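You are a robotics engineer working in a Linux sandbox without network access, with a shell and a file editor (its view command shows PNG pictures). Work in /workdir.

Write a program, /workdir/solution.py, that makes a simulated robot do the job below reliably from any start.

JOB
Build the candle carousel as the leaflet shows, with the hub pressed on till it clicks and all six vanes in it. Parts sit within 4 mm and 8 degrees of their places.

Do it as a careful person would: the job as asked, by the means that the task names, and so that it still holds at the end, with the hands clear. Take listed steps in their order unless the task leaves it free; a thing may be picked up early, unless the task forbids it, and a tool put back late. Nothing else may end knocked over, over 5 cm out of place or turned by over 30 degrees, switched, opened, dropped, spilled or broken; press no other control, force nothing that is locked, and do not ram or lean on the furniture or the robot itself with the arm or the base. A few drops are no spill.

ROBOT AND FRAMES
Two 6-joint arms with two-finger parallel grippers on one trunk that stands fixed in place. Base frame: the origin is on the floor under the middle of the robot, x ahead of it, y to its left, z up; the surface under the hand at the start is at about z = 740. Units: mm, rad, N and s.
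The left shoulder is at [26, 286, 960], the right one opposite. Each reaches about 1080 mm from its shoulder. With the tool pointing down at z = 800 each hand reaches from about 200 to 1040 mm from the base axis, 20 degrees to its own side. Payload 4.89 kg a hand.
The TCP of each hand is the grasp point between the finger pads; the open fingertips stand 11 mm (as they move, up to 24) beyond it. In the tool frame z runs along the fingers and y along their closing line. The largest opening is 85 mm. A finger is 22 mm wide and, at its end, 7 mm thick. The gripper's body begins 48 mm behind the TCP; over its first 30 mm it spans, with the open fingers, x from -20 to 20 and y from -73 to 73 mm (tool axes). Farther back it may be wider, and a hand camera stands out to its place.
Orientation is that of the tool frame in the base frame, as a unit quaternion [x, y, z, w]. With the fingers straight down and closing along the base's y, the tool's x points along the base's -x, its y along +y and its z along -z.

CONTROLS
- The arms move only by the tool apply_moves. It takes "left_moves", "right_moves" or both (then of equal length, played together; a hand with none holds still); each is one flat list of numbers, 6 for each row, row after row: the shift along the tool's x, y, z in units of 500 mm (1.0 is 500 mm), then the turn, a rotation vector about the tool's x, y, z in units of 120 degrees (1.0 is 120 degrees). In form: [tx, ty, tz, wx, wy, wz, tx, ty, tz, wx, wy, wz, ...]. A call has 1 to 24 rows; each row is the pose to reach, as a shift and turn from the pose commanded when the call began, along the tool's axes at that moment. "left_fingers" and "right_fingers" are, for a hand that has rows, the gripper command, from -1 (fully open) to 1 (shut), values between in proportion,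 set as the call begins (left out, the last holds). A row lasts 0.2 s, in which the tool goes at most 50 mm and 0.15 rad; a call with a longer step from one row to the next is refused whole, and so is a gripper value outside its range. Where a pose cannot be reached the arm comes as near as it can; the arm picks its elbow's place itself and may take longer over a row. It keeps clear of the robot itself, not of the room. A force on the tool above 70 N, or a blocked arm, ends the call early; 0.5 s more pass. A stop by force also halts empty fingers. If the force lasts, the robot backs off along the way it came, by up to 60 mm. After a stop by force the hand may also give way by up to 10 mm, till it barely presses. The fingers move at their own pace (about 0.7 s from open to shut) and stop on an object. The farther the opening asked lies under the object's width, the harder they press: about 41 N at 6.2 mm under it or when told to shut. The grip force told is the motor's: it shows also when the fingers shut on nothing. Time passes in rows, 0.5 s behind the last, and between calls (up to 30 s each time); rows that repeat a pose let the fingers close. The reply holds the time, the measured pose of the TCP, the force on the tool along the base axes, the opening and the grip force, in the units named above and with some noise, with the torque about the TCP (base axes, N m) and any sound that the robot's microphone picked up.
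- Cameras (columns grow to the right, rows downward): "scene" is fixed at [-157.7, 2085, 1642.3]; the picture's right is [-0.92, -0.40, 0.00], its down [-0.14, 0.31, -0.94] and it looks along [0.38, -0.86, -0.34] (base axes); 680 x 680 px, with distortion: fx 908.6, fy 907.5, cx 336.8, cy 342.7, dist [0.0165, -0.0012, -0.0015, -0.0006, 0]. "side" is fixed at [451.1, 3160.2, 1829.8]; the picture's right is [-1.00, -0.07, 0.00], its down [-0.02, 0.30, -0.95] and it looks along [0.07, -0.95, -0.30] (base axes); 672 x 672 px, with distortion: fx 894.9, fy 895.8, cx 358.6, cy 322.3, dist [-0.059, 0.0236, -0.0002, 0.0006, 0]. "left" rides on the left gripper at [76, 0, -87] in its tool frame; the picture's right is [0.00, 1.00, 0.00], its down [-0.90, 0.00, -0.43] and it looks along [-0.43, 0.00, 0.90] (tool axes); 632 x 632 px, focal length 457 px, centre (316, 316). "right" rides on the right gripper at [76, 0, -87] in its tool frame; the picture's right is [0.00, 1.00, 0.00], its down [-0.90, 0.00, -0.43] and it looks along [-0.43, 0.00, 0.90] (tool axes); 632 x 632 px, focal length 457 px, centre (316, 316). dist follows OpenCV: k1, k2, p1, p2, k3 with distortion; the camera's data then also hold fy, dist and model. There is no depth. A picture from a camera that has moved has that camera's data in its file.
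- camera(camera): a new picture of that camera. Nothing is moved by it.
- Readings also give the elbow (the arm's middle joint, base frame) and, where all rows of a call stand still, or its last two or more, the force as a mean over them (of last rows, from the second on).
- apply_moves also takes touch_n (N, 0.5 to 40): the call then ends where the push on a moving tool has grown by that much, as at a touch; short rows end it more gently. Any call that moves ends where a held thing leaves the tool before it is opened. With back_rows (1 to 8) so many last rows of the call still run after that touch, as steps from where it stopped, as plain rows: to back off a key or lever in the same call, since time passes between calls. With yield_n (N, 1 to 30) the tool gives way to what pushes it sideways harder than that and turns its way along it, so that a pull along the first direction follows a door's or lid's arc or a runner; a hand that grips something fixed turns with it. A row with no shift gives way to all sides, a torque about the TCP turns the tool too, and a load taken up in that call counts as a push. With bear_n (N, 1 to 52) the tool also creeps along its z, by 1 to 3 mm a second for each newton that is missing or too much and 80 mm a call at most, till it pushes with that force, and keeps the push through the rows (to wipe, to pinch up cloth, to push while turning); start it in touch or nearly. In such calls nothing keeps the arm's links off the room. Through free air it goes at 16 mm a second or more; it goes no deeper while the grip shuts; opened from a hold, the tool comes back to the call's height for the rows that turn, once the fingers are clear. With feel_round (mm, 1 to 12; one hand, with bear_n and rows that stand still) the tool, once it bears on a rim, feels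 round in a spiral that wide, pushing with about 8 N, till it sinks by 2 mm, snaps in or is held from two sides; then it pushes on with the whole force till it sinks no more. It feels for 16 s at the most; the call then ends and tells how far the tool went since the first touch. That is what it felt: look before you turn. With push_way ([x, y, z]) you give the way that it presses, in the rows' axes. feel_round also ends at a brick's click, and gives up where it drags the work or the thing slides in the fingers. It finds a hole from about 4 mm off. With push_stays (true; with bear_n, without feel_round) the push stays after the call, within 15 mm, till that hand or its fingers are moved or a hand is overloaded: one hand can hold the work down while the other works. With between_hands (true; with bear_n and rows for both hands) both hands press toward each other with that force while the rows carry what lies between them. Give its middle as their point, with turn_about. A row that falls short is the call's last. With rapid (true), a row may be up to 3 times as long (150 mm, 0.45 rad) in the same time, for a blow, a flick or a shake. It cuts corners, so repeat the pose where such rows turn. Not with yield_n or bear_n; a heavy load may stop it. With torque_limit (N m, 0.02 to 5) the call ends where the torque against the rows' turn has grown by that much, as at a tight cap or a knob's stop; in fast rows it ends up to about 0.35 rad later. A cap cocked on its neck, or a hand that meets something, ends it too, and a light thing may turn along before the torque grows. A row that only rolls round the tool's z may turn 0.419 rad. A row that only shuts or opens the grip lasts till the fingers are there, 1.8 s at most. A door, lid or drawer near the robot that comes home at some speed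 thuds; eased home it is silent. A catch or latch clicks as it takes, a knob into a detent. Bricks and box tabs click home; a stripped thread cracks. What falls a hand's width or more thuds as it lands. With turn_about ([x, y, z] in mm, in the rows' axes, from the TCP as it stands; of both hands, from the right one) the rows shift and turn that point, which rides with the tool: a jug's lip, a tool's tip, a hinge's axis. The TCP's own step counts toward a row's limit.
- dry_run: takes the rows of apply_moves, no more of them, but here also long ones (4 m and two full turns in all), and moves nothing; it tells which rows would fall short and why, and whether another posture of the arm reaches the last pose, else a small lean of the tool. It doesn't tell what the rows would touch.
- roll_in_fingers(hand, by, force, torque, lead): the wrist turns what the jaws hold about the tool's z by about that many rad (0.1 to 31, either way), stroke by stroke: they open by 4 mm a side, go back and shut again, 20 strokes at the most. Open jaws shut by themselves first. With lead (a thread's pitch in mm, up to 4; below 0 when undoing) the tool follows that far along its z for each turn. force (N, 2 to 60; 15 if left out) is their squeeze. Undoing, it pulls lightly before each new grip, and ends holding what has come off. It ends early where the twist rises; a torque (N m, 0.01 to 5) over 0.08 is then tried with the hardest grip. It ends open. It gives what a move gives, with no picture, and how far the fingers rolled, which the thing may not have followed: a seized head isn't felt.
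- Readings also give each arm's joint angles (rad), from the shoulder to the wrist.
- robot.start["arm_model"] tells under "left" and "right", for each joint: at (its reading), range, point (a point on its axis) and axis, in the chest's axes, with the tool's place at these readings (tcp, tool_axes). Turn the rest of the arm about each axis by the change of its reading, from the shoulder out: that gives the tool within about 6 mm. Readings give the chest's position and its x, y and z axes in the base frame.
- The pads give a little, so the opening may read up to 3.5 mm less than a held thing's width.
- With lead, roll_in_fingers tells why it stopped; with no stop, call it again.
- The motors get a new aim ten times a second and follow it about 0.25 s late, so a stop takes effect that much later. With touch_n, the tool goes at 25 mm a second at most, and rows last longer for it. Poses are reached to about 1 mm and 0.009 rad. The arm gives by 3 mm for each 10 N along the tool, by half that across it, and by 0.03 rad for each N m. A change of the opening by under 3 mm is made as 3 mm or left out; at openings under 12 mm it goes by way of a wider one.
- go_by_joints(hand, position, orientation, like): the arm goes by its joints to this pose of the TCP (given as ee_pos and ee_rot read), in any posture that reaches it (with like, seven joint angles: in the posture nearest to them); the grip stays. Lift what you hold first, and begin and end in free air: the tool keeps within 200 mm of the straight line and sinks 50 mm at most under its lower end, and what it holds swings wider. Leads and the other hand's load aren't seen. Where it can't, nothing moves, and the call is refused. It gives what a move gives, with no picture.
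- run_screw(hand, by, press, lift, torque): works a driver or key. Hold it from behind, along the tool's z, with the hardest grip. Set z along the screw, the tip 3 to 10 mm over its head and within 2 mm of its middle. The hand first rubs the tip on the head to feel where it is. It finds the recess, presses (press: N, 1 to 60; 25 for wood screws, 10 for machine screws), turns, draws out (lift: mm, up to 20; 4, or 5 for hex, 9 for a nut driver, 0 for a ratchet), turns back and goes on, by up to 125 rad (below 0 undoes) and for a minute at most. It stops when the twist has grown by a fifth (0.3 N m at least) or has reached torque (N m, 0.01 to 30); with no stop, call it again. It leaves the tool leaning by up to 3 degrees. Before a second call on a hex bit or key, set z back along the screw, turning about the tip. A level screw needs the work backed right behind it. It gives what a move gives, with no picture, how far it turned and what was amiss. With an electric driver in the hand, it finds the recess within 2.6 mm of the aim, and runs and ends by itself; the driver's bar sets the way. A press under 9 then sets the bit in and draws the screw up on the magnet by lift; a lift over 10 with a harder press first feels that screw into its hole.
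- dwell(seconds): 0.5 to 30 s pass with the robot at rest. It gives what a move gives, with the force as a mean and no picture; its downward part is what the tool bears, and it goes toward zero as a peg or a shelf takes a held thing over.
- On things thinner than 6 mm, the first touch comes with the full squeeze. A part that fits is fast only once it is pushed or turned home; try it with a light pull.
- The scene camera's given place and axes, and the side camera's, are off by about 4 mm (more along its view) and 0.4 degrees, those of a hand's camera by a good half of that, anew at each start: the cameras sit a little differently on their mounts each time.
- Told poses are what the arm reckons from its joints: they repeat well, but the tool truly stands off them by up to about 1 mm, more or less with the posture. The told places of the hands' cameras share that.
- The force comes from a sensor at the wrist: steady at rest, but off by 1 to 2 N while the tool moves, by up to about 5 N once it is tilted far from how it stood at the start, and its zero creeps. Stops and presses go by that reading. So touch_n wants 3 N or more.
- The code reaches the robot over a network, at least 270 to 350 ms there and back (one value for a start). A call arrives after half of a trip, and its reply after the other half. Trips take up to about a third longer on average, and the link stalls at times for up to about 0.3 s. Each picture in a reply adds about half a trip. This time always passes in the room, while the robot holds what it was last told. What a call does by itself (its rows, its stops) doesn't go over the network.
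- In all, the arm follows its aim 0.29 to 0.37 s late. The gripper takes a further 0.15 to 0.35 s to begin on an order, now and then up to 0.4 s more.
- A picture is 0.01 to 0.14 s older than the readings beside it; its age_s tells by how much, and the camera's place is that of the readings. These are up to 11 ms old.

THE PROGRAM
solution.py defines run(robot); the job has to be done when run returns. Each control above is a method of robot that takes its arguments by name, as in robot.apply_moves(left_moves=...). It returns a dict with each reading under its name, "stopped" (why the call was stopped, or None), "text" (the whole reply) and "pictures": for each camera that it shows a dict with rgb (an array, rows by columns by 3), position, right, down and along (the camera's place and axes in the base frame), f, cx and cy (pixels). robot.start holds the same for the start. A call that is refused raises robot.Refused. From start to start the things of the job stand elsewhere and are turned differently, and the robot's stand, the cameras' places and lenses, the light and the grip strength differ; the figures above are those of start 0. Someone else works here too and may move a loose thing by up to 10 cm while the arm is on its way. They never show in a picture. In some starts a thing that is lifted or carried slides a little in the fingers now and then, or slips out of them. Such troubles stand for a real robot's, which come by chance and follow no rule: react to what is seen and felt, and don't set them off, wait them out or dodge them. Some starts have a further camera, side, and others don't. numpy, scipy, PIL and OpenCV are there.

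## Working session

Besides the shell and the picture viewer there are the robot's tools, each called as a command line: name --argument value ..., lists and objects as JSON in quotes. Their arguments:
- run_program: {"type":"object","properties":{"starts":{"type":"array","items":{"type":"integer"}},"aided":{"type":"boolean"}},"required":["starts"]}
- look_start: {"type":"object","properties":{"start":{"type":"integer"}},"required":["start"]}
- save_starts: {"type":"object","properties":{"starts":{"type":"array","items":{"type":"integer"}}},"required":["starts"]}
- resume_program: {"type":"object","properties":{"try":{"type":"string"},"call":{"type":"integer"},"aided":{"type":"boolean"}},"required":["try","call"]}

Start 0 reads:
clock: 0.0
left_ee_pos: [537.0, 161.3, 1038.0]
left_ee_rot: [0.0, 1.0, 0.0, 0.0]
left_force: [0.0, 0.0, 0.0]
left_wrist_torque: [0.0, 0.0, 0.0]
left_finger_gap: 85.1
left_gripper_force: 0.0
left_joint angles: [0.248, 0.112, 0.0, 1.723, 1.836, 1.571, 0.248]
left_elbow: [104.0, 402.2, 1382.0]
right_ee_pos: [676.5, -268.7, 992.3]
right_ee_rot: [-0.001, 1.0, 0.0, 0.0]
right_force: [0.0, 0.0, 0.0]
right_wrist_torque: [0.0, 0.0, 0.0]
right_finger_gap: 85.1
right_gripper_force: 0.1
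right_joint angles: [0.028, 0.358, 0.0, 1.536, 1.892, 1.571, 0.026]
right_elbow: [208.0, -409.0, 1357.9]
chest position: [0.0, -0.1, 959.9]
chest axes: [[1.0, 0.0, 0.0], [0.0, 1.0, 0.0], [0.0, 0.0, 1.0]]
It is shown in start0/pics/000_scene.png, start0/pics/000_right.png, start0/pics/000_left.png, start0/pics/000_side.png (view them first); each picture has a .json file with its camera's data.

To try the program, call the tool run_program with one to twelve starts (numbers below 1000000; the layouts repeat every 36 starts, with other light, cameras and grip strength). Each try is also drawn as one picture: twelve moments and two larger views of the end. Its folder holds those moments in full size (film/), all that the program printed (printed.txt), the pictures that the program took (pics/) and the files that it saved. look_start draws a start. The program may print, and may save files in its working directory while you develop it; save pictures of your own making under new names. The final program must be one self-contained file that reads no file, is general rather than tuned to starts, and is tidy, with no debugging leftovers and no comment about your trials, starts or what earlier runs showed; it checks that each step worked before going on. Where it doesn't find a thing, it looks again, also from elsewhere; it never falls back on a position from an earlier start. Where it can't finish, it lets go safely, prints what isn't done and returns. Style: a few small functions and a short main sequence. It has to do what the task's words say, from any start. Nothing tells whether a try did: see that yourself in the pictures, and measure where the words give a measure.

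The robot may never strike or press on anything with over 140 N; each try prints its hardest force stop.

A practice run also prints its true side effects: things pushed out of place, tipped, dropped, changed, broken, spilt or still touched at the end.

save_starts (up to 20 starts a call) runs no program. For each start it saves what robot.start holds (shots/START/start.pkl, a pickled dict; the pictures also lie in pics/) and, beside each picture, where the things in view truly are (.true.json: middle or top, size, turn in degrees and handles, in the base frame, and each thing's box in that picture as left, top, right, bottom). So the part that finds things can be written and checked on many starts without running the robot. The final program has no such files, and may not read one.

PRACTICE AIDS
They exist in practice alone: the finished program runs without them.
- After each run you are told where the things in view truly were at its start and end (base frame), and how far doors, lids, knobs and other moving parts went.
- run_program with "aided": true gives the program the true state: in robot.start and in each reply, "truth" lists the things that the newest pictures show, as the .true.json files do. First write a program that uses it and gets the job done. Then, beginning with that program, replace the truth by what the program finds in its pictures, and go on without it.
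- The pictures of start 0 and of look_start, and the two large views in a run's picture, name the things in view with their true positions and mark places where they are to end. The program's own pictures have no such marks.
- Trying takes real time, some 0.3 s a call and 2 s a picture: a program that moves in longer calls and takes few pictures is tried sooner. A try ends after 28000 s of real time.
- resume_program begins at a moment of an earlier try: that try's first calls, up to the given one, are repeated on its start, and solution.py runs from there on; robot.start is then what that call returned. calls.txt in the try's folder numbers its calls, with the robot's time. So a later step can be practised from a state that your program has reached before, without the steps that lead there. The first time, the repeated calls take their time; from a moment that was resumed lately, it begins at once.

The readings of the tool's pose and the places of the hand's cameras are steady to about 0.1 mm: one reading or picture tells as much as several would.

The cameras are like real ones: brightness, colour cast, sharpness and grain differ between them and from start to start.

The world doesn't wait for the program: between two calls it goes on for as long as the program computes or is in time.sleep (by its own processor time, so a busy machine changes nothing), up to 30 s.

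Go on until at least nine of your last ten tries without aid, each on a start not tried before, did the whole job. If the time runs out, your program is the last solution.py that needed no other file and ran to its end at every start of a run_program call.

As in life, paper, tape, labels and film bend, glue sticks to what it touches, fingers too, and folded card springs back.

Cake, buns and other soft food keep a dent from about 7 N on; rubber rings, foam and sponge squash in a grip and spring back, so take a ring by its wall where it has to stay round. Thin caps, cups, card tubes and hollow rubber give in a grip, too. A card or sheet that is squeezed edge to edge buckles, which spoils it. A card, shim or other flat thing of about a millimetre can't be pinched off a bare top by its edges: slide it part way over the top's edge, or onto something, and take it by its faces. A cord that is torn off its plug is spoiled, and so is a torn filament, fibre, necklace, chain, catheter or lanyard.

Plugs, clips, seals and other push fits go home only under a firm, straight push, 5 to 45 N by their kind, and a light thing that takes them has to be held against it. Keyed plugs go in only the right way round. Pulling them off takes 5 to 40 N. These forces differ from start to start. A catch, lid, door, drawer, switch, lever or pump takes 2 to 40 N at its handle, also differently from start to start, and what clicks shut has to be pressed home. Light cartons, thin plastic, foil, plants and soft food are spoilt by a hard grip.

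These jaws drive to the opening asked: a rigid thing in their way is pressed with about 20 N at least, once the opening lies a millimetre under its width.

```bash
cd /workdir; ls -laR . | head -60; nproc; python3 -c "import cv2, scipy, numpy; print(cv2.__version__, scipy.__version__, numpy.__version__)"; cat start0/pics/*.json
```

```text
.:
total 16
drwxr-xr-x  4 agent agent 4096 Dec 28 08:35 .
drwxr-xr-x 22 root  root  4096 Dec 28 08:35 ..
drwxr-xr-x  2 agent agent 4096 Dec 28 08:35 pics
drwxr-xr-x  3 agent agent 4096 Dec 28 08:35 start0

./pics:
total 8
drwxr-xr-x 2 agent agent 4096 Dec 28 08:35 .
drwxr-xr-x 4 agent agent 4096 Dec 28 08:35 ..

./start0:
total 12
drwxr-xr-x 3 agent agent 4096 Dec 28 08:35 .
drwxr-xr-x 4 agent agent 4096 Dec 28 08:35 ..
drwxr-xr-x 2 agent agent 4096 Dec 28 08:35 pics

./start0/pics:
total 2400
drwxr-xr-x 2 agent agent   4096 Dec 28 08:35 .
drwxr-xr-x 3 agent agent   4096 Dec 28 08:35 ..
-rw-r--r-- 1 agent agent    194 Jan  1  1970 000_left.json
-rw-r--r-- 1 agent agent 559850 Jan  1  1970 000_left.png
-rw-r--r-- 1 agent agent    191 Jan  1  1970 000_right.json
-rw-r--r-- 1 agent agent 514594 Jan  1  1970 000_right.png
-rw-r--r-- 1 agent agent    279 Jan  1  1970 000_scene.json
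-rw-r--r-- 1 agent agent 721223 Jan  1  1970 000_scene.png
-rw-r--r-- 1 agent agent    276 Jan  1  1970 000_side.json
-rw-r--r-- 1 agent agent 630118 Jan  1  1970 000_side.png
2
4.12.0 1.16.1 2.3.5
{"position": [461.4, 162.2, 1125.7], "right": [-0.0008, 1.0, -0.001], "down": [0.9026, 0.0012, 0.4304], "along": [0.4304, -0.0007, -0.9026], "f": 457.4, "cx": 316.0, "cy": 316.0, "age_s": 0.045}{"position": [600.7, -268.3, 1079.4], "right": [-0.0018, 1.0, -0.0008], "down": [0.9029, 0.002, 0.4297], "along": [0.4297, 0.0, -0.9029], "f": 457.4, "cx": 316.0, "cy": 316.0, "age_s": 0.035}{"position": [-157.7, 2085.0, 1642.3], "right": [-0.9153, -0.4029, 0.0], "down": [-0.1381, 0.3137, -0.9394], "along": [0.3785, -0.8598, -0.3427], "f": 908.6, "cx": 336.8, "cy": 342.7, "fy": 907.5, "dist": [0.0165, -0.0012, -0.0015, -0.0006, 0], "model": "radial", "age_s": 0.087}{"position": [451.1, 3160.2, 1829.8], "right": [-0.9977, -0.0684, 0.0], "down": [-0.0203, 0.2961, -0.9549], "along": [0.0653, -0.9527, -0.2968], "f": 894.9, "cx": 358.6, "cy": 322.3, "fy": 895.8, "dist": [-0.059, 0.0236, -0.0002, 0.0006, 0], "model": "radial", "age_s": 0.082}
```

View /workdir/start0/pics/000_scene.png

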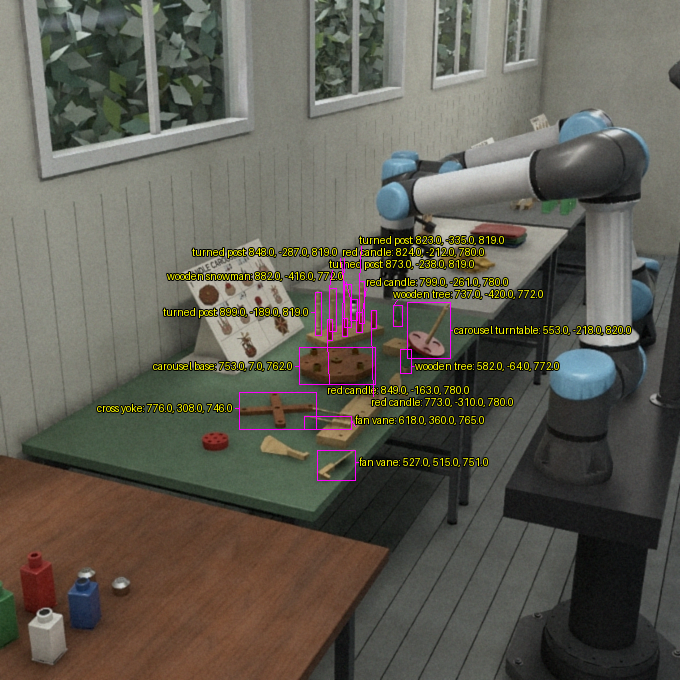

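View /workdir/start0/pics/000_right.png

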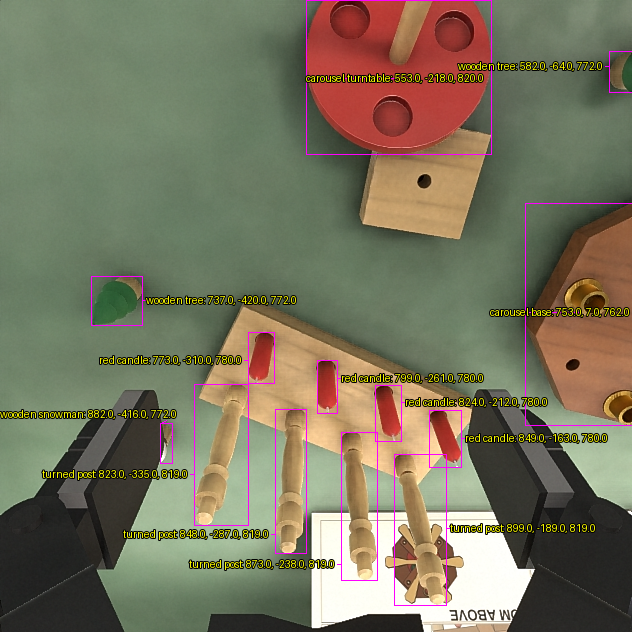

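View /workdir/start0/pics/000_left.png

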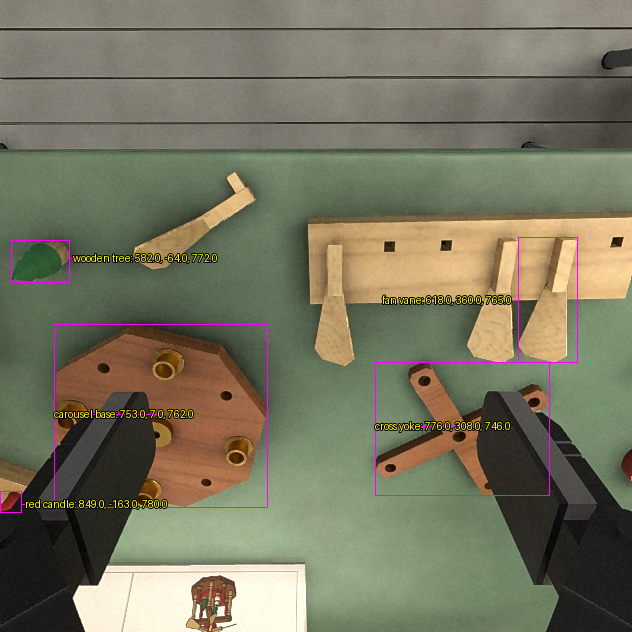

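View /workdir/start0/pics/000_side.png

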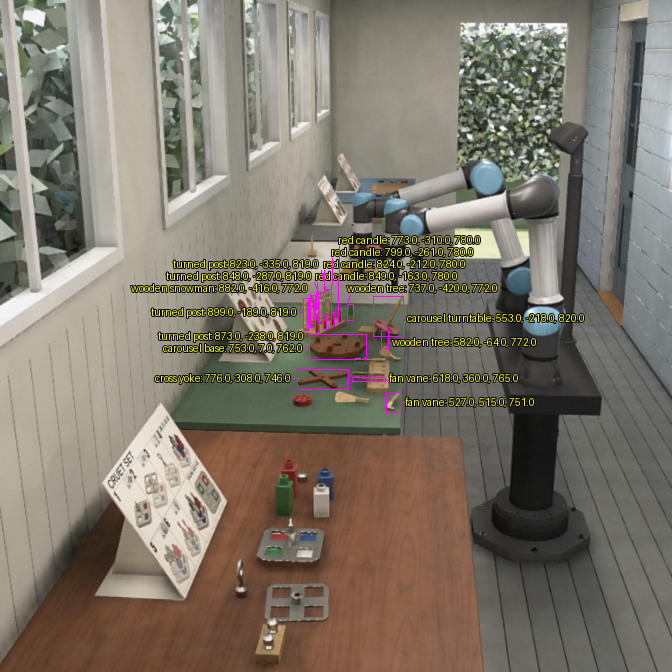

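save_starts --starts '[0,1,2,3,4,5,6,7,8,9,10,11,12,13,14,15,16,17,18,19]'

```text
shots/0: start.pkl, pics/000_scene.true.json, pics/000_right.true.json, pics/000_left.true.json, pics/000_side.true.json
shots/1: start.pkl, pics/000_scene.true.json, pics/000_right.true.json, pics/000_left.true.json, pics/000_side.true.json
shots/2: start.pkl, pics/000_scene.true.json, pics/000_right.true.json, pics/000_left.true.json, pics/000_side.true.json
shots/3: start.pkl, pics/000_scene.true.json, pics/000_right.true.json, pics/000_left.true.json, pics/000_side.true.json
shots/4: start.pkl, pics/000_scene.true.json, pics/000_right.true.json, pics/000_left.true.json, pics/000_side.true.json
shots/5: start.pkl, pics/000_scene.true.json, pics/000_right.true.json, pics/000_left.true.json, pics/000_side.true.json
shots/6: start.pkl, pics/000_scene.true.json, pics/000_right.true.json, pics/000_left.true.json
shots/7: start.pkl, pics/000_scene.true.json, pics/000_right.true.json, pics/000_left.true.json, pics/000_side.true.json
shots/8: start.pkl, pics/000_scene.true.json, pics/000_right.true.json, pics/000_left.true.json, pics/000_side.true.json
shots/9: start.pkl, pics/000_scene.true.json, pics/000_right.true.json, pics/000_left.true.json, pics/000_side.true.json
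shots/10: start.pkl, pics/000_scene.true.json, pics/000_right.true.json, pics/000_left.true.json, pics/000_side.true.json
shots/11: start.pkl, pics/000_scene.true.json, pics/000_right.true.json, pics/000_left.true.json
shots/12: start.pkl, pics/000_scene.true.json, pics/000_right.true.json, pics/000_left.true.json, pics/000_side.true.json
shots/13: start.pkl, pics/000_scene.true.json, pics/000_right.true.json, pics/000_left.true.json, pics/000_side.true.json
shots/14: start.pkl, pics/000_scene.true.json, pics/000_right.true.json, pics/000_left.true.json, pics/000_side.true.json
shots/15: start.pkl, pics/000_scene.true.json, pics/000_right.true.json, pics/000_left.true.json, pics/000_side.true.json
shots/16: start.pkl, pics/000_scene.true.json, pics/000_right.true.json, pics/000_left.true.json, pics/000_side.true.json
shots/17: start.pkl, pics/000_scene.true.json, pics/000_right.true.json, pics/000_left.true.json, pics/000_side.true.json
shots/18: start.pkl, pics/000_scene.true.json, pics/000_right.true.json, pics/000_left.true.json, pics/000_side.true.json
shots/19: start.pkl, pics/000_scene.true.json, pics/000_right.true.json, pics/000_left.true.json
```

save_starts --starts '[20,21,22,23,24,25,26,27,28,29,30,31,32,33,34,35]'

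```text
shots/20: start.pkl, pics/000_scene.true.json, pics/000_right.true.json, pics/000_left.true.json, pics/000_side.true.json
shots/21: start.pkl, pics/000_scene.true.json, pics/000_right.true.json, pics/000_left.true.json, pics/000_side.true.json
shots/22: start.pkl, pics/000_scene.true.json, pics/000_right.true.json, pics/000_left.true.json, pics/000_side.true.json
shots/23: start.pkl, pics/000_scene.true.json, pics/000_right.true.json, pics/000_left.true.json
shots/24: start.pkl, pics/000_scene.true.json, pics/000_right.true.json, pics/000_left.true.json, pics/000_side.true.json
shots/25: start.pkl, pics/000_scene.true.json, pics/000_right.true.json, pics/000_left.true.json, pics/000_side.true.json
shots/26: start.pkl, pics/000_scene.true.json, pics/000_right.true.json, pics/000_left.true.json, pics/000_side.true.json
shots/27: start.pkl, pics/000_scene.true.json, pics/000_right.true.json, pics/000_left.true.json, pics/000_side.true.json
shots/28: start.pkl, pics/000_scene.true.json, pics/000_right.true.json, pics/000_left.true.json, pics/000_side.true.json
shots/29: start.pkl, pics/000_scene.true.json, pics/000_right.true.json, pics/000_left.true.json, pics/000_side.true.json
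shots/30: start.pkl, pics/000_scene.true.json, pics/000_right.true.json, pics/000_left.true.json, pics/000_side.true.json
shots/31: start.pkl, pics/000_scene.true.json, pics/000_right.true.json, pics/000_left.true.json, pics/000_side.true.json
shots/32: start.pkl, pics/000_scene.true.json, pics/000_right.true.json, pics/000_left.true.json, pics/000_side.true.json
shots/33: start.pkl, pics/000_scene.true.json, pics/000_right.true.json, pics/000_left.true.json, pics/000_side.true.json
shots/34: start.pkl, pics/000_scene.true.json, pics/000_right.true.json, pics/000_left.true.json
shots/35: start.pkl, pics/000_scene.true.json, pics/000_right.true.json, pics/000_left.true.json, pics/000_side.true.json
```

```bash
cd /workdir; ls shots/0 shots/0/pics; cat shots/0/pics/000_scene.true.json; echo; cat shots/0/pics/000_left.true.json; echo; python3 -c "
import pickle
d=pickle.load(open('shots/0/start.pkl','rb'))
for k,v in d.items():
    if k=='pictures':
        for c,p in v.items(): print(c,{a:(b.shape if hasattr(b,'shape') and b.size>10 else b) for a,b in p.items()})
    else: print(k,repr(v))
"
```

```text
shots/0:
pics
start.pkl

shots/0/pics:
000_left.json
000_left.png
000_left.true.json
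000_right.json
000_right.png
000_right.true.json
000_scene.json
000_scene.png
000_scene.true.json
000_side.json
000_side.png
000_side.true.json
{"time_s": 0.0, "things": [{"name": "carousel base", "centre": [753.0, 7.0, 762.0], "size": [196.0, 196.0, 44.0], "yaw": -106.0, "tilt": 0, "foot_top_z": [740.0, 784.0], "box": [299, 347, 375, 384]}, {"name": "carousel turntable", "centre": [553.0, -218.0, 820.0], "size": [110.0, 110.0, 174.0], "yaw": -154.0, "tilt": 25, "foot_top_z": [710.0, 930.0], "box": [407, 302, 450, 358]}, {"name": "wooden tree", "centre": [582.0, -64.0, 772.0], "size": [28.0, 28.0, 64.0], "yaw": -87.0, "tilt": 0, "foot_top_z": [740.0, 804.0], "box": [400, 349, 411, 373]}, {"name": "wooden tree", "centre": [737.0, -420.0, 772.0], "size": [28.0, 28.0, 64.0], "yaw": 161.0, "tilt": 0, "foot_top_z": [740.0, 804.0], "box": [393, 305, 402, 326]}, {"name": "wooden snowman", "centre": [882.0, -416.0, 772.0], "size": [26.0, 26.0, 65.0], "yaw": -96.0, "tilt": 0, "foot_top_z": [740.0, 805.0], "box": [350, 299, 357, 320]}, {"name": "turned post", "centre": [899.0, -189.0, 819.0], "size": [18.0, 18.0, 143.0], "yaw": -117.0, "tilt": 0, "foot_top_z": [748.0, 891.0], "box": [315, 292, 321, 335]}, {"name": "red candle", "centre": [849.0, -163.0, 780.0], "size": [14.0, 14.0, 69.0], "yaw": -117.0, "tilt": 0, "foot_top_z": [746.0, 815.0], "box": [327, 319, 332, 340]}, {"name": "turned post", "centre": [873.0, -238.0, 819.0], "size": [18.0, 18.0, 143.0], "yaw": -117.0, "tilt": 0, "foot_top_z": [748.0, 891.0], "box": [329, 288, 336, 331]}, {"name": "red candle", "centre": [824.0, -212.0, 780.0], "size": [14.0, 14.0, 69.0], "yaw": -117.0, "tilt": 0, "foot_top_z": [746.0, 815.0], "box": [342, 318, 347, 336]}, {"name": "turned post", "centre": [848.0, -287.0, 819.0], "size": [18.0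, 18.0, 143.0], "yaw": -117.0, "tilt": 0, "foot_top_z": [748.0, 891.0], "box": [344, 284, 351, 327]}, {"name": "red candle", "centre": [799.0, -261.0, 780.0], "size": [14.0, 14.0, 69.0], "yaw": -117.0, "tilt": 0, "foot_top_z": [746.0, 815.0], "box": [356, 312, 362, 332]}, {"name": "turned post", "centre": [823.0, -335.0, 819.0], "size": [18.0, 18.0, 143.0], "yaw": -117.0, "tilt": 0, "foot_top_z": [748.0, 891.0], "box": [359, 281, 364, 323]}, {"name": "red candle", "centre": [773.0, -310.0, 780.0], "size": [14.0, 14.0, 69.0], "yaw": -117.0, "tilt": 0, "foot_top_z": [746.0, 815.0], "box": [371, 310, 376, 328]}, {"name": "cross yoke", "centre": [776.0, 308.0, 746.0], "size": [186.0, 186.0, 12.0], "yaw": -58.0, "tilt": 0, "foot_top_z": [740.0, 752.0], "box": [239, 392, 316, 429]}, {"name": "fan vane", "centre": [527.0, 515.0, 751.0], "size": [110.0, 34.0, 33.0], "yaw": -104.0, "tilt": 81, "foot_top_z": [727.0, 775.0], "box": [317, 450, 355, 480]}, {"name": "fan vane", "centre": [618.0, 360.0, 765.0], "size": [110.0, 34.0, 33.0], "yaw": 1.0, "tilt": 3, "foot_top_z": [746.0, 783.0], "box": [304, 416, 351, 429]}]}
{"time_s": 0.0, "things": [{"name": "carousel base", "centre": [753.0, 7.0, 762.0], "size": [196.0, 196.0, 44.0], "yaw": -106.0, "tilt": 0, "foot_top_z": [740.0, 784.0], "box": [54, 324, 267, 507]}, {"name": "carousel turntable", "centre": [553.0, -218.0, 820.0], "size": [110.0, 110.0, 174.0], "yaw": -154.0, "tilt": 25, "foot_top_z": [710.0, 930.0]}, {"name": "wooden tree", "centre": [582.0, -64.0, 772.0], "size": [28.0, 28.0, 64.0], "yaw": -87.0, "tilt": 0, "foot_top_z": [740.0, 804.0], "box": [11, 240, 69, 282]}, {"name": "wooden tree", "centre": [737.0, -420.0, 772.0], "size": [28.0, 28.0, 64.0], "yaw": 161.0, "tilt": 0, "foot_top_z": [740.0, 804.0]}, {"name": "wooden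 snowman", "centre": [882.0, -416.0, 772.0], "size": [26.0, 26.0, 65.0], "yaw": -96.0, "tilt": 0, "foot_top_z": [740.0, 805.0]}, {"name": "turned post", "centre": [899.0, -189.0, 819.0], "size": [18.0, 18.0, 143.0], "yaw": -117.0, "tilt": 0, "foot_top_z": [748.0, 891.0]}, {"name": "red candle", "centre": [849.0, -163.0, 780.0], "size": [14.0, 14.0, 69.0], "yaw": -117.0, "tilt": 0, "foot_top_z": [746.0, 815.0], "box": [0, 491, 21, 512]}, {"name": "turned post", "centre": [873.0, -238.0, 819.0], "size": [18.0, 18.0, 143.0], "yaw": -117.0, "tilt": 0, "foot_top_z": [748.0, 891.0]}, {"name": "red candle", "centre": [824.0, -212.0, 780.0], "size": [14.0, 14.0, 69.0], "yaw": -117.0, "tilt": 0, "foot_top_z": [746.0, 815.0]}, {"name": "turned post", "centre": [848.0, -287.0, 819.0], "size": [18.0, 18.0, 143.0], "yaw": -117.0, "tilt": 0, "foot_top_z": [748.0, 891.0]}, {"name": "red candle", "centre": [799.0, -261.0, 780.0], "size": [14.0, 14.0, 69.0], "yaw": -117.0, "tilt": 0, "foot_top_z": [746.0, 815.0]}, {"name": "turned post", "centre": [823.0, -335.0, 819.0], "size": [18.0, 18.0, 143.0], "yaw": -117.0, "tilt": 0, "foot_top_z": [748.0, 891.0]}, {"name": "red candle", "centre": [773.0, -310.0, 780.0], "size": [14.0, 14.0, 69.0], "yaw": -117.0, "tilt": 0, "foot_top_z": [746.0, 815.0]}, {"name": "cross yoke", "centre": [776.0, 308.0, 746.0], "size": [186.0, 186.0, 12.0], "yaw": -58.0, "tilt": 0, "foot_top_z": [740.0, 752.0], "box": [375, 362, 549, 495]}, {"name": "fan vane", "centre": [527.0, 515.0, 751.0], "size": [110.0, 34.0, 33.0], "yaw": -104.0, "tilt": 81, "foot_top_z": [727.0, 775.0]}, {"name": "fan vane", "centre": [618.0, 360.0, 765.0], "size": [110.0, 34.0, 33.0], "yaw": 1.0, "tilt": 3, "foot_top_z": [746.0, 783.0], "box": [518, 237, 577, 362]}]}
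stopped None
text 'clock: 0.0\nleft_ee_pos: [537.0, 161.3, 1038.0]\nleft_ee_rot: [0.0, 1.0, 0.0, 0.0]\nleft_force: [0.0, 0.0, 0.0]\nleft_wrist_torque: [0.0, 0.0, 0.0]\nleft_finger_gap: 85.1\nleft_gripper_force: 0.0\nleft_joint angles: [0.248, 0.112, 0.0, 1.723, 1.836, 1.571, 0.248]\nleft_elbow: [104.0, 402.2, 1382.0]\nright_ee_pos: [676.5, -268.7, 992.3]\nright_ee_rot: [-0.001, 1.0, 0.0, 0.0]\nright_force: [0.0, 0.0, 0.0]\nright_wrist_torque: [0.0, 0.0, 0.0]\nright_finger_gap: 85.1\nright_gripper_force: 0.1\nright_joint angles: [0.028, 0.358, 0.0, 1.536, 1.892, 1.571, 0.026]\nright_elbow: [208.0, -409.0, 1357.9]\nchest position: [0.0, -0.1, 959.9]\nchest axes: [[1.0, 0.0, 0.0], [0.0, 1.0, 0.0], [0.0, 0.0, 1.0]]'
clock 0.0
left_ee_pos [537.0, 161.3, 1038.0]
left_ee_rot [0.0, 1.0, 0.0, 0.0]
left_force [0.0, 0.0, 0.0]
left_wrist_torque [0.0, 0.0, 0.0]
left_finger_gap 85.1
left_gripper_force 0.0
left_joint angles [0.248, 0.112, 0.0, 1.723, 1.836, 1.571, 0.248]
left_elbow [104.0, 402.2, 1382.0]
right_ee_pos [676.5, -268.7, 992.3]
right_ee_rot [-0.001, 1.0, 0.0, 0.0]
right_force [0.0, 0.0, 0.0]
right_wrist_torque [0.0, 0.0, 0.0]
right_finger_gap 85.1
right_gripper_force 0.1
right_joint angles [0.028, 0.358, 0.0, 1.536, 1.892, 1.571, 0.026]
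right_elbow [208.0, -409.0, 1357.9]
chest position [0.0, -0.1, 959.9]
chest axes [[1.0, 0.0, 0.0], [0.0, 1.0, 0.0], [0.0, 0.0, 1.0]]
scene {'position': array([-157.7, 2085. , 1642.3]), 'right': array([-0.9153, -0.4029,  0.    ]), 'down': array([-0.1381,  0.3137, -0.9394]), 'along': array([ 0.3785, -0.8598, -0.3427]), 'f': 908.6, 'cx': 336.8, 'cy': 342.7, 'fy': 907.5, 'dist': array([ 0.0165, -0.0012, -0.0015, -0.0006,  0.    ]), 'model': 'radial', 'age_s': 0.087, 'rgb': (680, 680, 3)}
right {'position': array([ 600.7, -268.3, 1079.4]), 'right': array([-1.8e-03,  1.0e+00, -8.0e-04]), 'down': array([0.9029, 0.002 , 0.4297]), 'along': array([ 0.4297,  0.    , -0.9029]), 'f': 457.4, 'cx': 316.0, 'cy': 316.0, 'age_s': 0.035, 'rgb': (632, 632, 3)}
left {'position': array([ 461.4,  162.2, 1125.7]), 'right': array([-8.e-04,  1.e+00, -1.e-03]), 'down': array([0.9026, 0.0012, 0.4304]), 'along': array([ 4.304e-01, -7.000e-04, -9.026e-01]), 'f': 457.4, 'cx': 316.0, 'cy': 316.0, 'age_s': 0.045, 'rgb': (632, 632, 3)}
side {'position': array([ 451.1, 3160.2, 1829.8]), 'right': array([-0.9977, -0.0684,  0.    ]), 'down': array([-0.0203,  0.2961, -0.9549]), 'along': array([ 0.0653, -0.9527, -0.2968]), 'f': 894.9, 'cx': 358.6, 'cy': 322.3, 'fy': 895.8, 'dist': array([-0.059 ,  0.0236, -0.0002,  0.0006,  0.    ]), 'model': 'radial', 'age_s': 0.082, 'rgb': (672, 672, 3)}
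arm_model {'left': {'at': [0.24749, 0.11135, 0.0, 1.72351, 1.83539, 1.57062, 0.24766], 'range': [[-2.96706, 2.96706], [-1.65806, 1.95477], [0.0, 0.0], [0.03491, 2.86234], [-1.15192, 4.76475], [-2.96706, 2.96706], [-3.05433, 3.05433]], 'point': [[60.0, 420.0, 0.0], [26.2, 286.2, 0.0], [26.2, 286.2, 0.0], [104.1, 401.7, 422.4], [471.0, 309.0, 320.1], [439.9, 185.8, 320.1], [536.9, 161.3, 220.2]], 'axis': [[0.0, 0.0, -1.0], [0.2449, 0.9696, 0.0], [0.0, 0.0, 0.0], [0.2449, 0.9696, 0.0], [-0.2449, -0.9696, 0.0], [0.9696, -0.2449, 0.0007], [-0.0006, 0.0003, 1.0]], 'slides': [False, False, False, False, False, False, False], 'tcp': [537.0, 161.3, 78.1], 'tool_axes': [[-1.0, -0.0003, -0.0006], [-0.0003, 1.0, -0.0003], [0.0006, -0.0003, -1.0]]}, 'right': {'at': [0.0281, 0.35727, 0.0, 1.53519, 1.89264, 1.57097, 0.02688], 'range': [[-2.96706, 2.96706], [-1.65806, 1.95477], [0.0, 0.0], [0.03491, 2.86234], [-1.15192, 4.76475], [-2.96706, 2.96706], [-3.05433, 3.05433]], 'point': [[60.0, -420.0, 0.0], [56.1, -282.1, 0.0], [56.1, -282.1, 0.0], [208.4, -408.8, 398.2], [580.1, -398.4, 274.2], [576.5, -271.4, 274.2], [676.5, -268.6, 174.2]], 'axis': [[0.0, 0.0, 1.0], [-0.0281, 0.9996, 0.0], [0.0, 0.0, 0.0], [-0.0281, 0.9996, 0.0], [0.0281, -0.9996, 0.0], [-0.9996, -0.0281, -0.0001], [0.0001, -0.0001, -1.0]], 'slides': [False, False, False, False, False, False, False], 'tcp': [676.5, -268.7, 32.2], 'tool_axes': [[-1.0, -0.0011, -0.0001], [-0.0011, 1.0, -0.0001], [0.0001, -0.0001, -1.0]]}}
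```

```bash
cd /workdir; mkdir -p v; cat > montage.py <<'E'
import sys, pickle, numpy as np, cv2
def load(s): return pickle.load(open(f'shots/{s}/start.pkl','rb'))
if __name__=='__main__':
    for g in range(0,36,6):
        rows=[]
        for a in range(g,g+6,2):
            row=[]
            for s in (a,a+1):
                d=load(s)
                for c in ('right','left'):
                    im=cv2.resize(d['pictures'][c]['rgb'][:,:,::-1].copy(),(480,480),interpolation=cv2.INTER_AREA)
                    cv2.putText(im,f'{s} {c}',(5,20),0,0.7,(0,255,255),2)
                    row.append(im)
            rows.append(np.hstack(row))
        cv2.imwrite(f'v/m{g}.png',np.vstack(rows))
    for g in range(0,36,12):
        ims=[]
        for s in range(g,g+12):
            im=cv2.resize(load(s)['pictures']['scene']['rgb'][:,:,::-1].copy(),(480,480),interpolation=cv2.INTER_AREA)
            cv2.putText(im,f'{s}',(5,20),0,0.7,(0,255,255),2); ims.append(im)
        cv2.imwrite(f'v/s{g}.png',np.vstack([np.hstack(ims[i:i+4]) for i in (0,4,8)]))
E
python3 montage.py; python3 -c "
import json,glob
from montage import load
for s in range(36):
    d=load(s); T={}
    for f in glob.glob(f'shots/{s}/pics/*.true.json'):
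        for t in json.load(open(f))['things']: T[(t['name'],tuple(t['centre']))]=t
    print(s,d['left_ee_pos'],d['right_ee_pos'],d['chest position'],len(T))
    print('   ',' '.join(f\"{k[0].split()[-1]}{tuple(int(x) for x in k[1])}y{int(t['yaw'])}t{t['tilt']}\" for k,t in sorted(T.items()) if 'post' not in k[0] and 'candle' not in k[0]))
" | cut -c1-420
```

```text
0 [537.0, 161.3, 1038.0] [676.5, -268.7, 992.3] [0.0, -0.1, 959.9] 16
    base(753, 7, 762)y-106t0 turntable(553, -218, 820)y-154t25 yoke(776, 308, 746)y-58t0 vane(527, 515, 751)y-104t81 vane(618, 360, 765)y1t3 snowman(882, -416, 772)y-96t0 tree(582, -64, 772)y-87t0 tree(737, -420, 772)y161t0
1 [543.9, 134.3, 1039.1] [636.2, -313.2, 1054.6] [-0.1, 0.0, 959.9] 16
    base(817, -23, 762)y169t0 turntable(717, -259, 820)y95t25 yoke(838, 265, 746)y-2t0 vane(669, 345, 765)y0t3 vane(687, 475, 751)y53t81 snowman(674, -425, 772)y30t0 tree(693, -369, 772)y75t0 tree(834, -195, 772)y-61t0
2 [497.8, 257.4, 1096.5] [659.0, -190.0, 1040.4] [-0.1, -0.0, 959.9] 16
    base(751, 22, 762)y-89t0 turntable(625, -228, 835)y118t0 yoke(773, 283, 746)y-72t0 vane(634, 386, 765)y-3t3 vane(636, 432, 765)y-3t3 snowman(581, -105, 772)y0t0 tree(683, -352, 772)y1t0 tree(690, -455, 772)y9t0
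3 [693.3, 293.8, 1011.8] [601.4, -201.1, 989.9] [-0.0, 0.1, 959.9] 16
    base(689, 22, 762)y-88t0 turntable(456, -34, 827)y-145t0 yoke(695, 280, 746)y-45t0 vane(512, 555, 751)y53t81 vane(697, 552, 751)y-42t81 snowman(557, -264, 772)y-128t0 tree(492, -345, 772)y-65t0 tree(559, -360, 772)y-124t0
4 [676.2, 369.6, 1066.9] [549.3, -114.3, 1084.5] [-0.0, -0.1, 960.0] 16
    base(770, 113, 762)y-91t0 turntable(575, -148, 835)y-128t0 yoke(810, 376, 746)y174t0 vane(619, 449, 765)y0t3 vane(619, 495, 765)y0t3 snowman(694, -28, 772)y154t0 tree(609, -338, 772)y129t0 tree(830, -31, 772)y-51t0
5 [529.4, 185.4, 1064.0] [587.4, -203.2, 1079.7] [-0.0, 0.2, 960.0] 16
    base(700, 40, 762)y-90t0 turntable(574, -174, 835)y90t1 yoke(750, 287, 746)y-50t0 vane(608, 391, 765)y-6t3 vane(615, 466, 753)y172t7 snowman(579, -311, 772)y33t0 tree(685, -377, 772)y98t0 tree(871, -340, 772)y-69t0
6 [551.0, 101.5, 1007.8] [600.4, -429.1, 1007.7] [0.0, -0.1, 960.1] 16
    base(688, -89, 762)y-113t0 turntable(464, -149, 827)y-78t0 yoke(714, 188, 746)y18t0 vane(416, 357, 751)y53t103 vane(586, 424, 751)y-10t81 snowman(491, -459, 772)y-28t0 tree(591, -304, 772)y59t0 tree(663, -529, 772)y-53t0
7 [557.3, 60.3, 1034.3] [604.6, -420.5, 1085.2] [0.1, -0.2, 959.9] 16
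    base(654, -130, 762)y176t0 turntable(498, -365, 835)y-73t0 yoke(701, 122, 746)y-68t0 vane(527, 252, 765)y-1t3 vane(611, 376, 751)y-1t81 snowman(707, -556, 772)y-4t0 tree(453, -173, 772)y85t0 tree(817, -278, 772)y-28t0
8 [681.7, 415.6, 1082.4] [655.9, -185.0, 1034.7] [0.0, -0.2, 960.1] 16
    base(763, 98, 762)y-70t0 turntable(532, -143, 820)y-165t25 yoke(908, 413, 746)y-4t0 vane(612, 632, 751)y160t81 vane(625, 463, 765)y0t3 snowman(702, -177, 772)y6t0 tree(708, -86, 772)y49t0 tree(889, -249, 772)y128t0
9 [553.5, 326.1, 997.4] [529.0, -185.4, 1027.6] [0.0, -0.1, 960.3] 16
    base(509, 71, 762)y84t0 turntable(431, -122, 820)y-170t25 yoke(817, 325, 746)y-174t0 vane(420, 366, 751)y-110t81 vane(645, 428, 751)y25t81 snowman(609, -141, 772)y-34t0 tree(491, -424, 772)y111t0 tree(809, -219, 772)y-15t0
10 [523.4, 201.2, 1059.9] [590.5, -324.0, 1062.0] [0.0, -0.0, 960.1] 16
    base(885, 30, 762)y89t0 turntable(621, -210, 820)y15t25 yoke(845, 281, 746)y-53t0 vane(689, 343, 765)y-4t3 vane(854, 518, 751)y-35t81 snowman(812, -356, 772)y-87t0 tree(639, -13, 772)y176t0 tree(733, -9, 772)y63t0
11 [663.5, 266.9, 1017.4] [611.8, -201.8, 1014.5] [0.1, 0.2, 960.2] 16
    base(704, 20, 762)y-178t0 turntable(552, -228, 820)y-64t25 yoke(694, 273, 746)y-34t0 vane(560, 521, 751)y-93t81 vane(699, 455, 751)y-35t81 snowman(600, -351, 772)y88t0 tree(510, -324, 772)y125t0 tree(718, -439, 772)y170t0
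12 [573.5, 199.5, 1018.7] [626.1, -332.5, 1029.7] [-0.1, 0.1, 960.1] 16
    base(750, -10, 762)y-90t0 turntable(567, -202, 835)y-92t0 yoke(827, 238, 746)y108t0 vane(580, 504, 751)y72t81 vane(608, 321, 765)y-2t3 snowman(905, -44, 772)y113t0 tree(705, -510, 772)y-13t0 tree(824, -496, 772)y88t0
13 [665.2, 255.4, 1011.2] [663.2, -291.4, 1089.2] [-0.0, -0.0, 960.2] 16
    base(629, -50, 762)y-96t0 turntable(483, -317, 835)y-22t1 yoke(705, 239, 746)y-62t0 vane(524, 334, 765)y4t3 vane(544, 464, 751)y-158t81 snowman(772, -2, 772)y-159t0 tree(472, -470, 772)y-134t0 tree(774, -355, 772)y76t0
14 [554.7, 380.6, 1086.1] [530.1, -181.3, 1067.8] [-0.1, 0.1, 959.9] 16
    base(690, 56, 762)y-90t0 turntable(487, -143, 835)y-62t3 yoke(728, 299, 746)y-10t0 vane(547, 422, 765)y0t3 vane(727, 494, 751)y32t81 snowman(516, -265, 772)y-103t0 tree(613, -179, 772)y172t0 tree(618, -280, 772)y7t0
15 [655.4, 350.7, 1001.7] [690.0, -315.0, 1027.7] [-0.1, -0.0, 960.0] 16
    base(701, 24, 762)y-97t0 turntable(513, -47, 827)y-100t0 yoke(744, 282, 746)y-55t0 vane(579, 562, 751)y131t81 vane(586, 445, 765)y-1t3 snowman(863, -115, 772)y-127t0 tree(558, -362, 772)y138t0 tree(625, -417, 772)y89t0
16 [631.4, 318.4, 1056.2] [709.5, -331.5, 1013.6] [0.0, 0.2, 960.0] 16
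    base(619, -18, 762)y-85t0 turntable(434, -205, 820)y99t25 yoke(740, 245, 746)y-85t0 vane(465, 510, 751)y61t81 vane(519, 349, 765)y0t3 snowman(770, -165, 772)y-79t0 tree(663, -455, 772)y144t0 tree(873, -464, 772)y-179t0
17 [664.0, 253.7, 1024.4] [592.6, -243.1, 1079.2] [0.1, -0.0, 959.8] 16
    base(695, 13, 762)y3t0 turntable(443, -78, 820)y-13t25 yoke(676, 291, 746)y-45t0 vane(447, 494, 751)y31t81 vane(570, 542, 751)y94t81 snowman(819, -357, 772)y-158t0 tree(559, -399, 772)y-153t0 tree(687, -397, 772)y-50t0
18 [525.3, 194.7, 1029.0] [667.3, -351.6, 1060.6] [0.1, 0.0, 960.1] 16
    base(676, -25, 762)y-93t0 turntable(498, -239, 835)y-109t0 yoke(695, 230, 746)y-45t0 vane(503, 395, 765)y1t3 vane(504, 349, 765)y1t3 snowman(741, -501, 772)y83t0 tree(526, -454, 772)y-27t0 tree(543, -360, 772)y15t0
19 [521.6, 203.5, 1046.9] [678.7, -226.7, 990.4] [0.1, 0.0, 960.1] 16
    base(800, 40, 762)y-90t0 turntable(681, -469, 827)y-101t0 yoke(845, 280, 746)y-45t0 vane(666, 499, 751)y14t81 vane(695, 366, 765)y-6t3 snowman(950, -84, 772)y-143t0 tree(615, -265, 772)y14t0 tree(948, -188, 772)y97t0
20 [618.3, 305.7, 995.3] [535.5, -166.2, 1034.8] [-0.1, 0.0, 960.0] 16
    base(845, -1, 762)y-72t0 turntable(565, -245, 819)y143t27 yoke(869, 289, 746)y97t0 vane(669, 349, 765)y0t3 vane(669, 395, 765)y0t3 snowman(891, -163, 772)y9t0 tree(669, -367, 772)y-2t0 tree(967, -456, 772)y-73t0
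21 [578.0, 155.9, 994.2] [659.6, -457.3, 1030.9] [0.0, -0.0, 959.8] 16
    base(758, -126, 762)y-88t0 turntable(533, -306, 820)y-15t25 yoke(801, 114, 746)y84t0 vane(606, 442, 751)y85t81 vane(732, 294, 751)y66t81 snowman(837, -348, 772)y-11t0 tree(696, -550, 772)y82t0 tree(881, -419, 772)y-21t0
22 [563.2, 285.5, 1088.2] [671.5, -239.6, 1031.5] [-0.0, -0.2, 959.9] 16
    base(743, 16, 762)y-86t0 turntable(545, -22, 827)y-8t0 yoke(755, 291, 746)y-27t0 vane(535, 532, 751)y-146t81 vane(569, 399, 765)y0t3 snowman(499, -215, 772)y-168t0 tree(513, -288, 772)y87t0 tree(623, -272, 772)y-69t0
23 [585.6, 195.8, 1022.7] [617.3, -474.5, 1091.3] [-0.2, 0.0, 960.0] 16
    base(800, -60, 762)y-90t0 turntable(607, -148, 827)y-66t0 yoke(853, 182, 746)y-31t0 vane(665, 460, 751)y44t81 vane(669, 299, 765)y0t3 snowman(588, -272, 772)y36t0 tree(716, -513, 772)y-120t0 tree(957, -126, 772)y-131t0
24 [680.4, 273.6, 1030.3] [523.7, -197.9, 1062.6] [-0.0, -0.0, 960.1] 16
    base(694, 60, 762)y-97t0 turntable(547, -282, 827)y-155t0 yoke(685, 330, 746)y-44t0 vane(519, 495, 765)y0t3 vane(553, 582, 751)y-179t81 snowman(732, -398, 772)y175t0 tree(426, -83, 772)y4t0 tree(540, 32, 772)y-12t0
25 [568.2, 196.6, 1093.3] [530.2, -271.6, 1082.5] [-0.0, 0.0, 960.0] 16
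    base(633, -84, 762)y112t0 turntable(561, -313, 820)y30t25 yoke(711, 268, 746)y179t0 vane(498, 325, 765)y8t3 vane(569, 457, 751)y49t81 snowman(486, -453, 772)y102t0 tree(614, -525, 772)y9t0 tree(788, -311, 772)y141t0
26 [694.3, 265.4, 1000.8] [390.8, -614.5, 1016.0] [-0.1, -0.1, 959.9] 16
    base(772, 12, 762)y-83t0 turntable(569, 22, 827)y97t0 yoke(819, 274, 746)y-57t0 vane(628, 453, 765)y10t3 vane(658, 540, 751)y-133t85 snowman(544, -282, 772)y171t0 tree(527, -105, 772)y-47t0 tree(662, -267, 772)y-30t0
27 [538.9, 154.9, 1047.1] [673.4, -393.1, 991.0] [0.1, 0.0, 960.0] 16
    base(655, -16, 762)y-92t0 turntable(539, -155, 820)y92t25 yoke(686, 236, 746)y-48t0 vane(532, 346, 765)y0t3 vane(700, 508, 751)y21t81 snowman(491, -444, 772)y-62t0 tree(753, -152, 772)y87t0 tree(890, -214, 772)y-140t0
28 [621.5, 245.3, 1065.6] [593.9, -156.5, 1040.6] [0.1, 0.2, 960.0] 16
    base(772, 37, 762)y-97t0 turntable(530, 10, 827)y-169t0 yoke(748, 323, 746)y-45t0 vane(605, 454, 765)y1t3 vane(739, 536, 751)y54t81 snowman(882, -236, 772)y29t0 tree(496, -273, 772)y107t0 tree(590, -401, 772)y98t0
29 [543.2, 137.0, 999.8] [627.0, -306.0, 1019.9] [0.0, 0.1, 960.1] 16
    base(758, -72, 762)y177t0 turntable(527, -308, 835)y-87t0 yoke(743, 194, 746)y-55t0 vane(552, 450, 751)y147t81 vane(610, 314, 765)y-6t3 snowman(601, -420, 772)y3t0 tree(585, -133, 772)y-154t0 tree(766, -517, 772)y20t0
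30 [522.2, 203.8, 1076.9] [602.5, -303.8, 1048.5] [0.1, 0.0, 959.9] 16
    base(778, -67, 762)y-90t0 turntable(601, -263, 820)y50t25 yoke(845, 180, 746)y-45t0 vane(663, 381, 764)y130t4 vane(798, 411, 751)y125t81 snowman(979, -391, 772)y-31t0 tree(718, -468, 772)y111t0 tree(741, -402, 772)y-62t0
31 [655.3, 194.5, 1023.2] [677.9, -428.0, 1072.2] [-0.1, -0.1, 959.8] 16
    base(728, -48, 762)y9t0 turntable(505, -143, 827)y167t0 yoke(750, 210, 746)y-35t0 vane(509, 491, 751)y102t81 vane(557, 346, 765)y-1t3 snowman(799, -470, 772)y150t0 tree(618, -404, 772)y-82t0 tree(665, -275, 772)y-63t0
32 [680.5, 341.3, 1047.8] [623.9, -280.1, 1029.7] [-0.0, -0.1, 960.0] 16
    base(700, -8, 762)y-180t0 turntable(488, 17, 827)y63t0 yoke(692, 230, 746)y-86t0 vane(532, 539, 751)y13t81 vane(650, 583, 751)y61t81 snowman(474, -315, 772)y48t0 tree(581, -317, 772)y-118t0 tree(677, -426, 772)y-130t0
33 [551.1, 104.5, 1050.2] [603.7, -344.4, 1035.0] [0.1, -0.1, 959.9] 16
    base(706, -146, 762)y-96t0 turntable(572, -336, 835)y-92t0 yoke(769, 115, 746)y-70t0 vane(470, 289, 751)y-105t81 vane(576, 296, 765)y0t3 snowman(506, -201, 772)y152t0 tree(569, -511, 772)y113t0 tree(869, -322, 772)y148t0
34 [546.7, 124.9, 1039.9] [628.0, -407.3, 1024.2] [-0.0, -0.1, 960.1] 16
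    base(772, -61, 762)y-88t0 turntable(544, -402, 820)y-80t25 yoke(816, 193, 746)y108t0 vane(619, 299, 765)y0t3 vane(619, 345, 765)y0t3 snowman(673, -495, 772)y-151t0 tree(627, -555, 772)y147t0 tree(698, -255, 772)y-8t0
35 [578.5, 278.2, 1018.4] [586.8, -140.7, 1067.0] [-0.1, 0.0, 960.1] 16
    base(700, 85, 762)y-88t0 turntable(620, -141, 820)y38t25 yoke(784, 344, 746)y-58t0 vane(581, 431, 765)y-4t3 vane(600, 622, 751)y8t81 snowman(969, -252, 772)y85t0 tree(557, -321, 772)y32t0 tree(661, -288, 772)y-172t0
```

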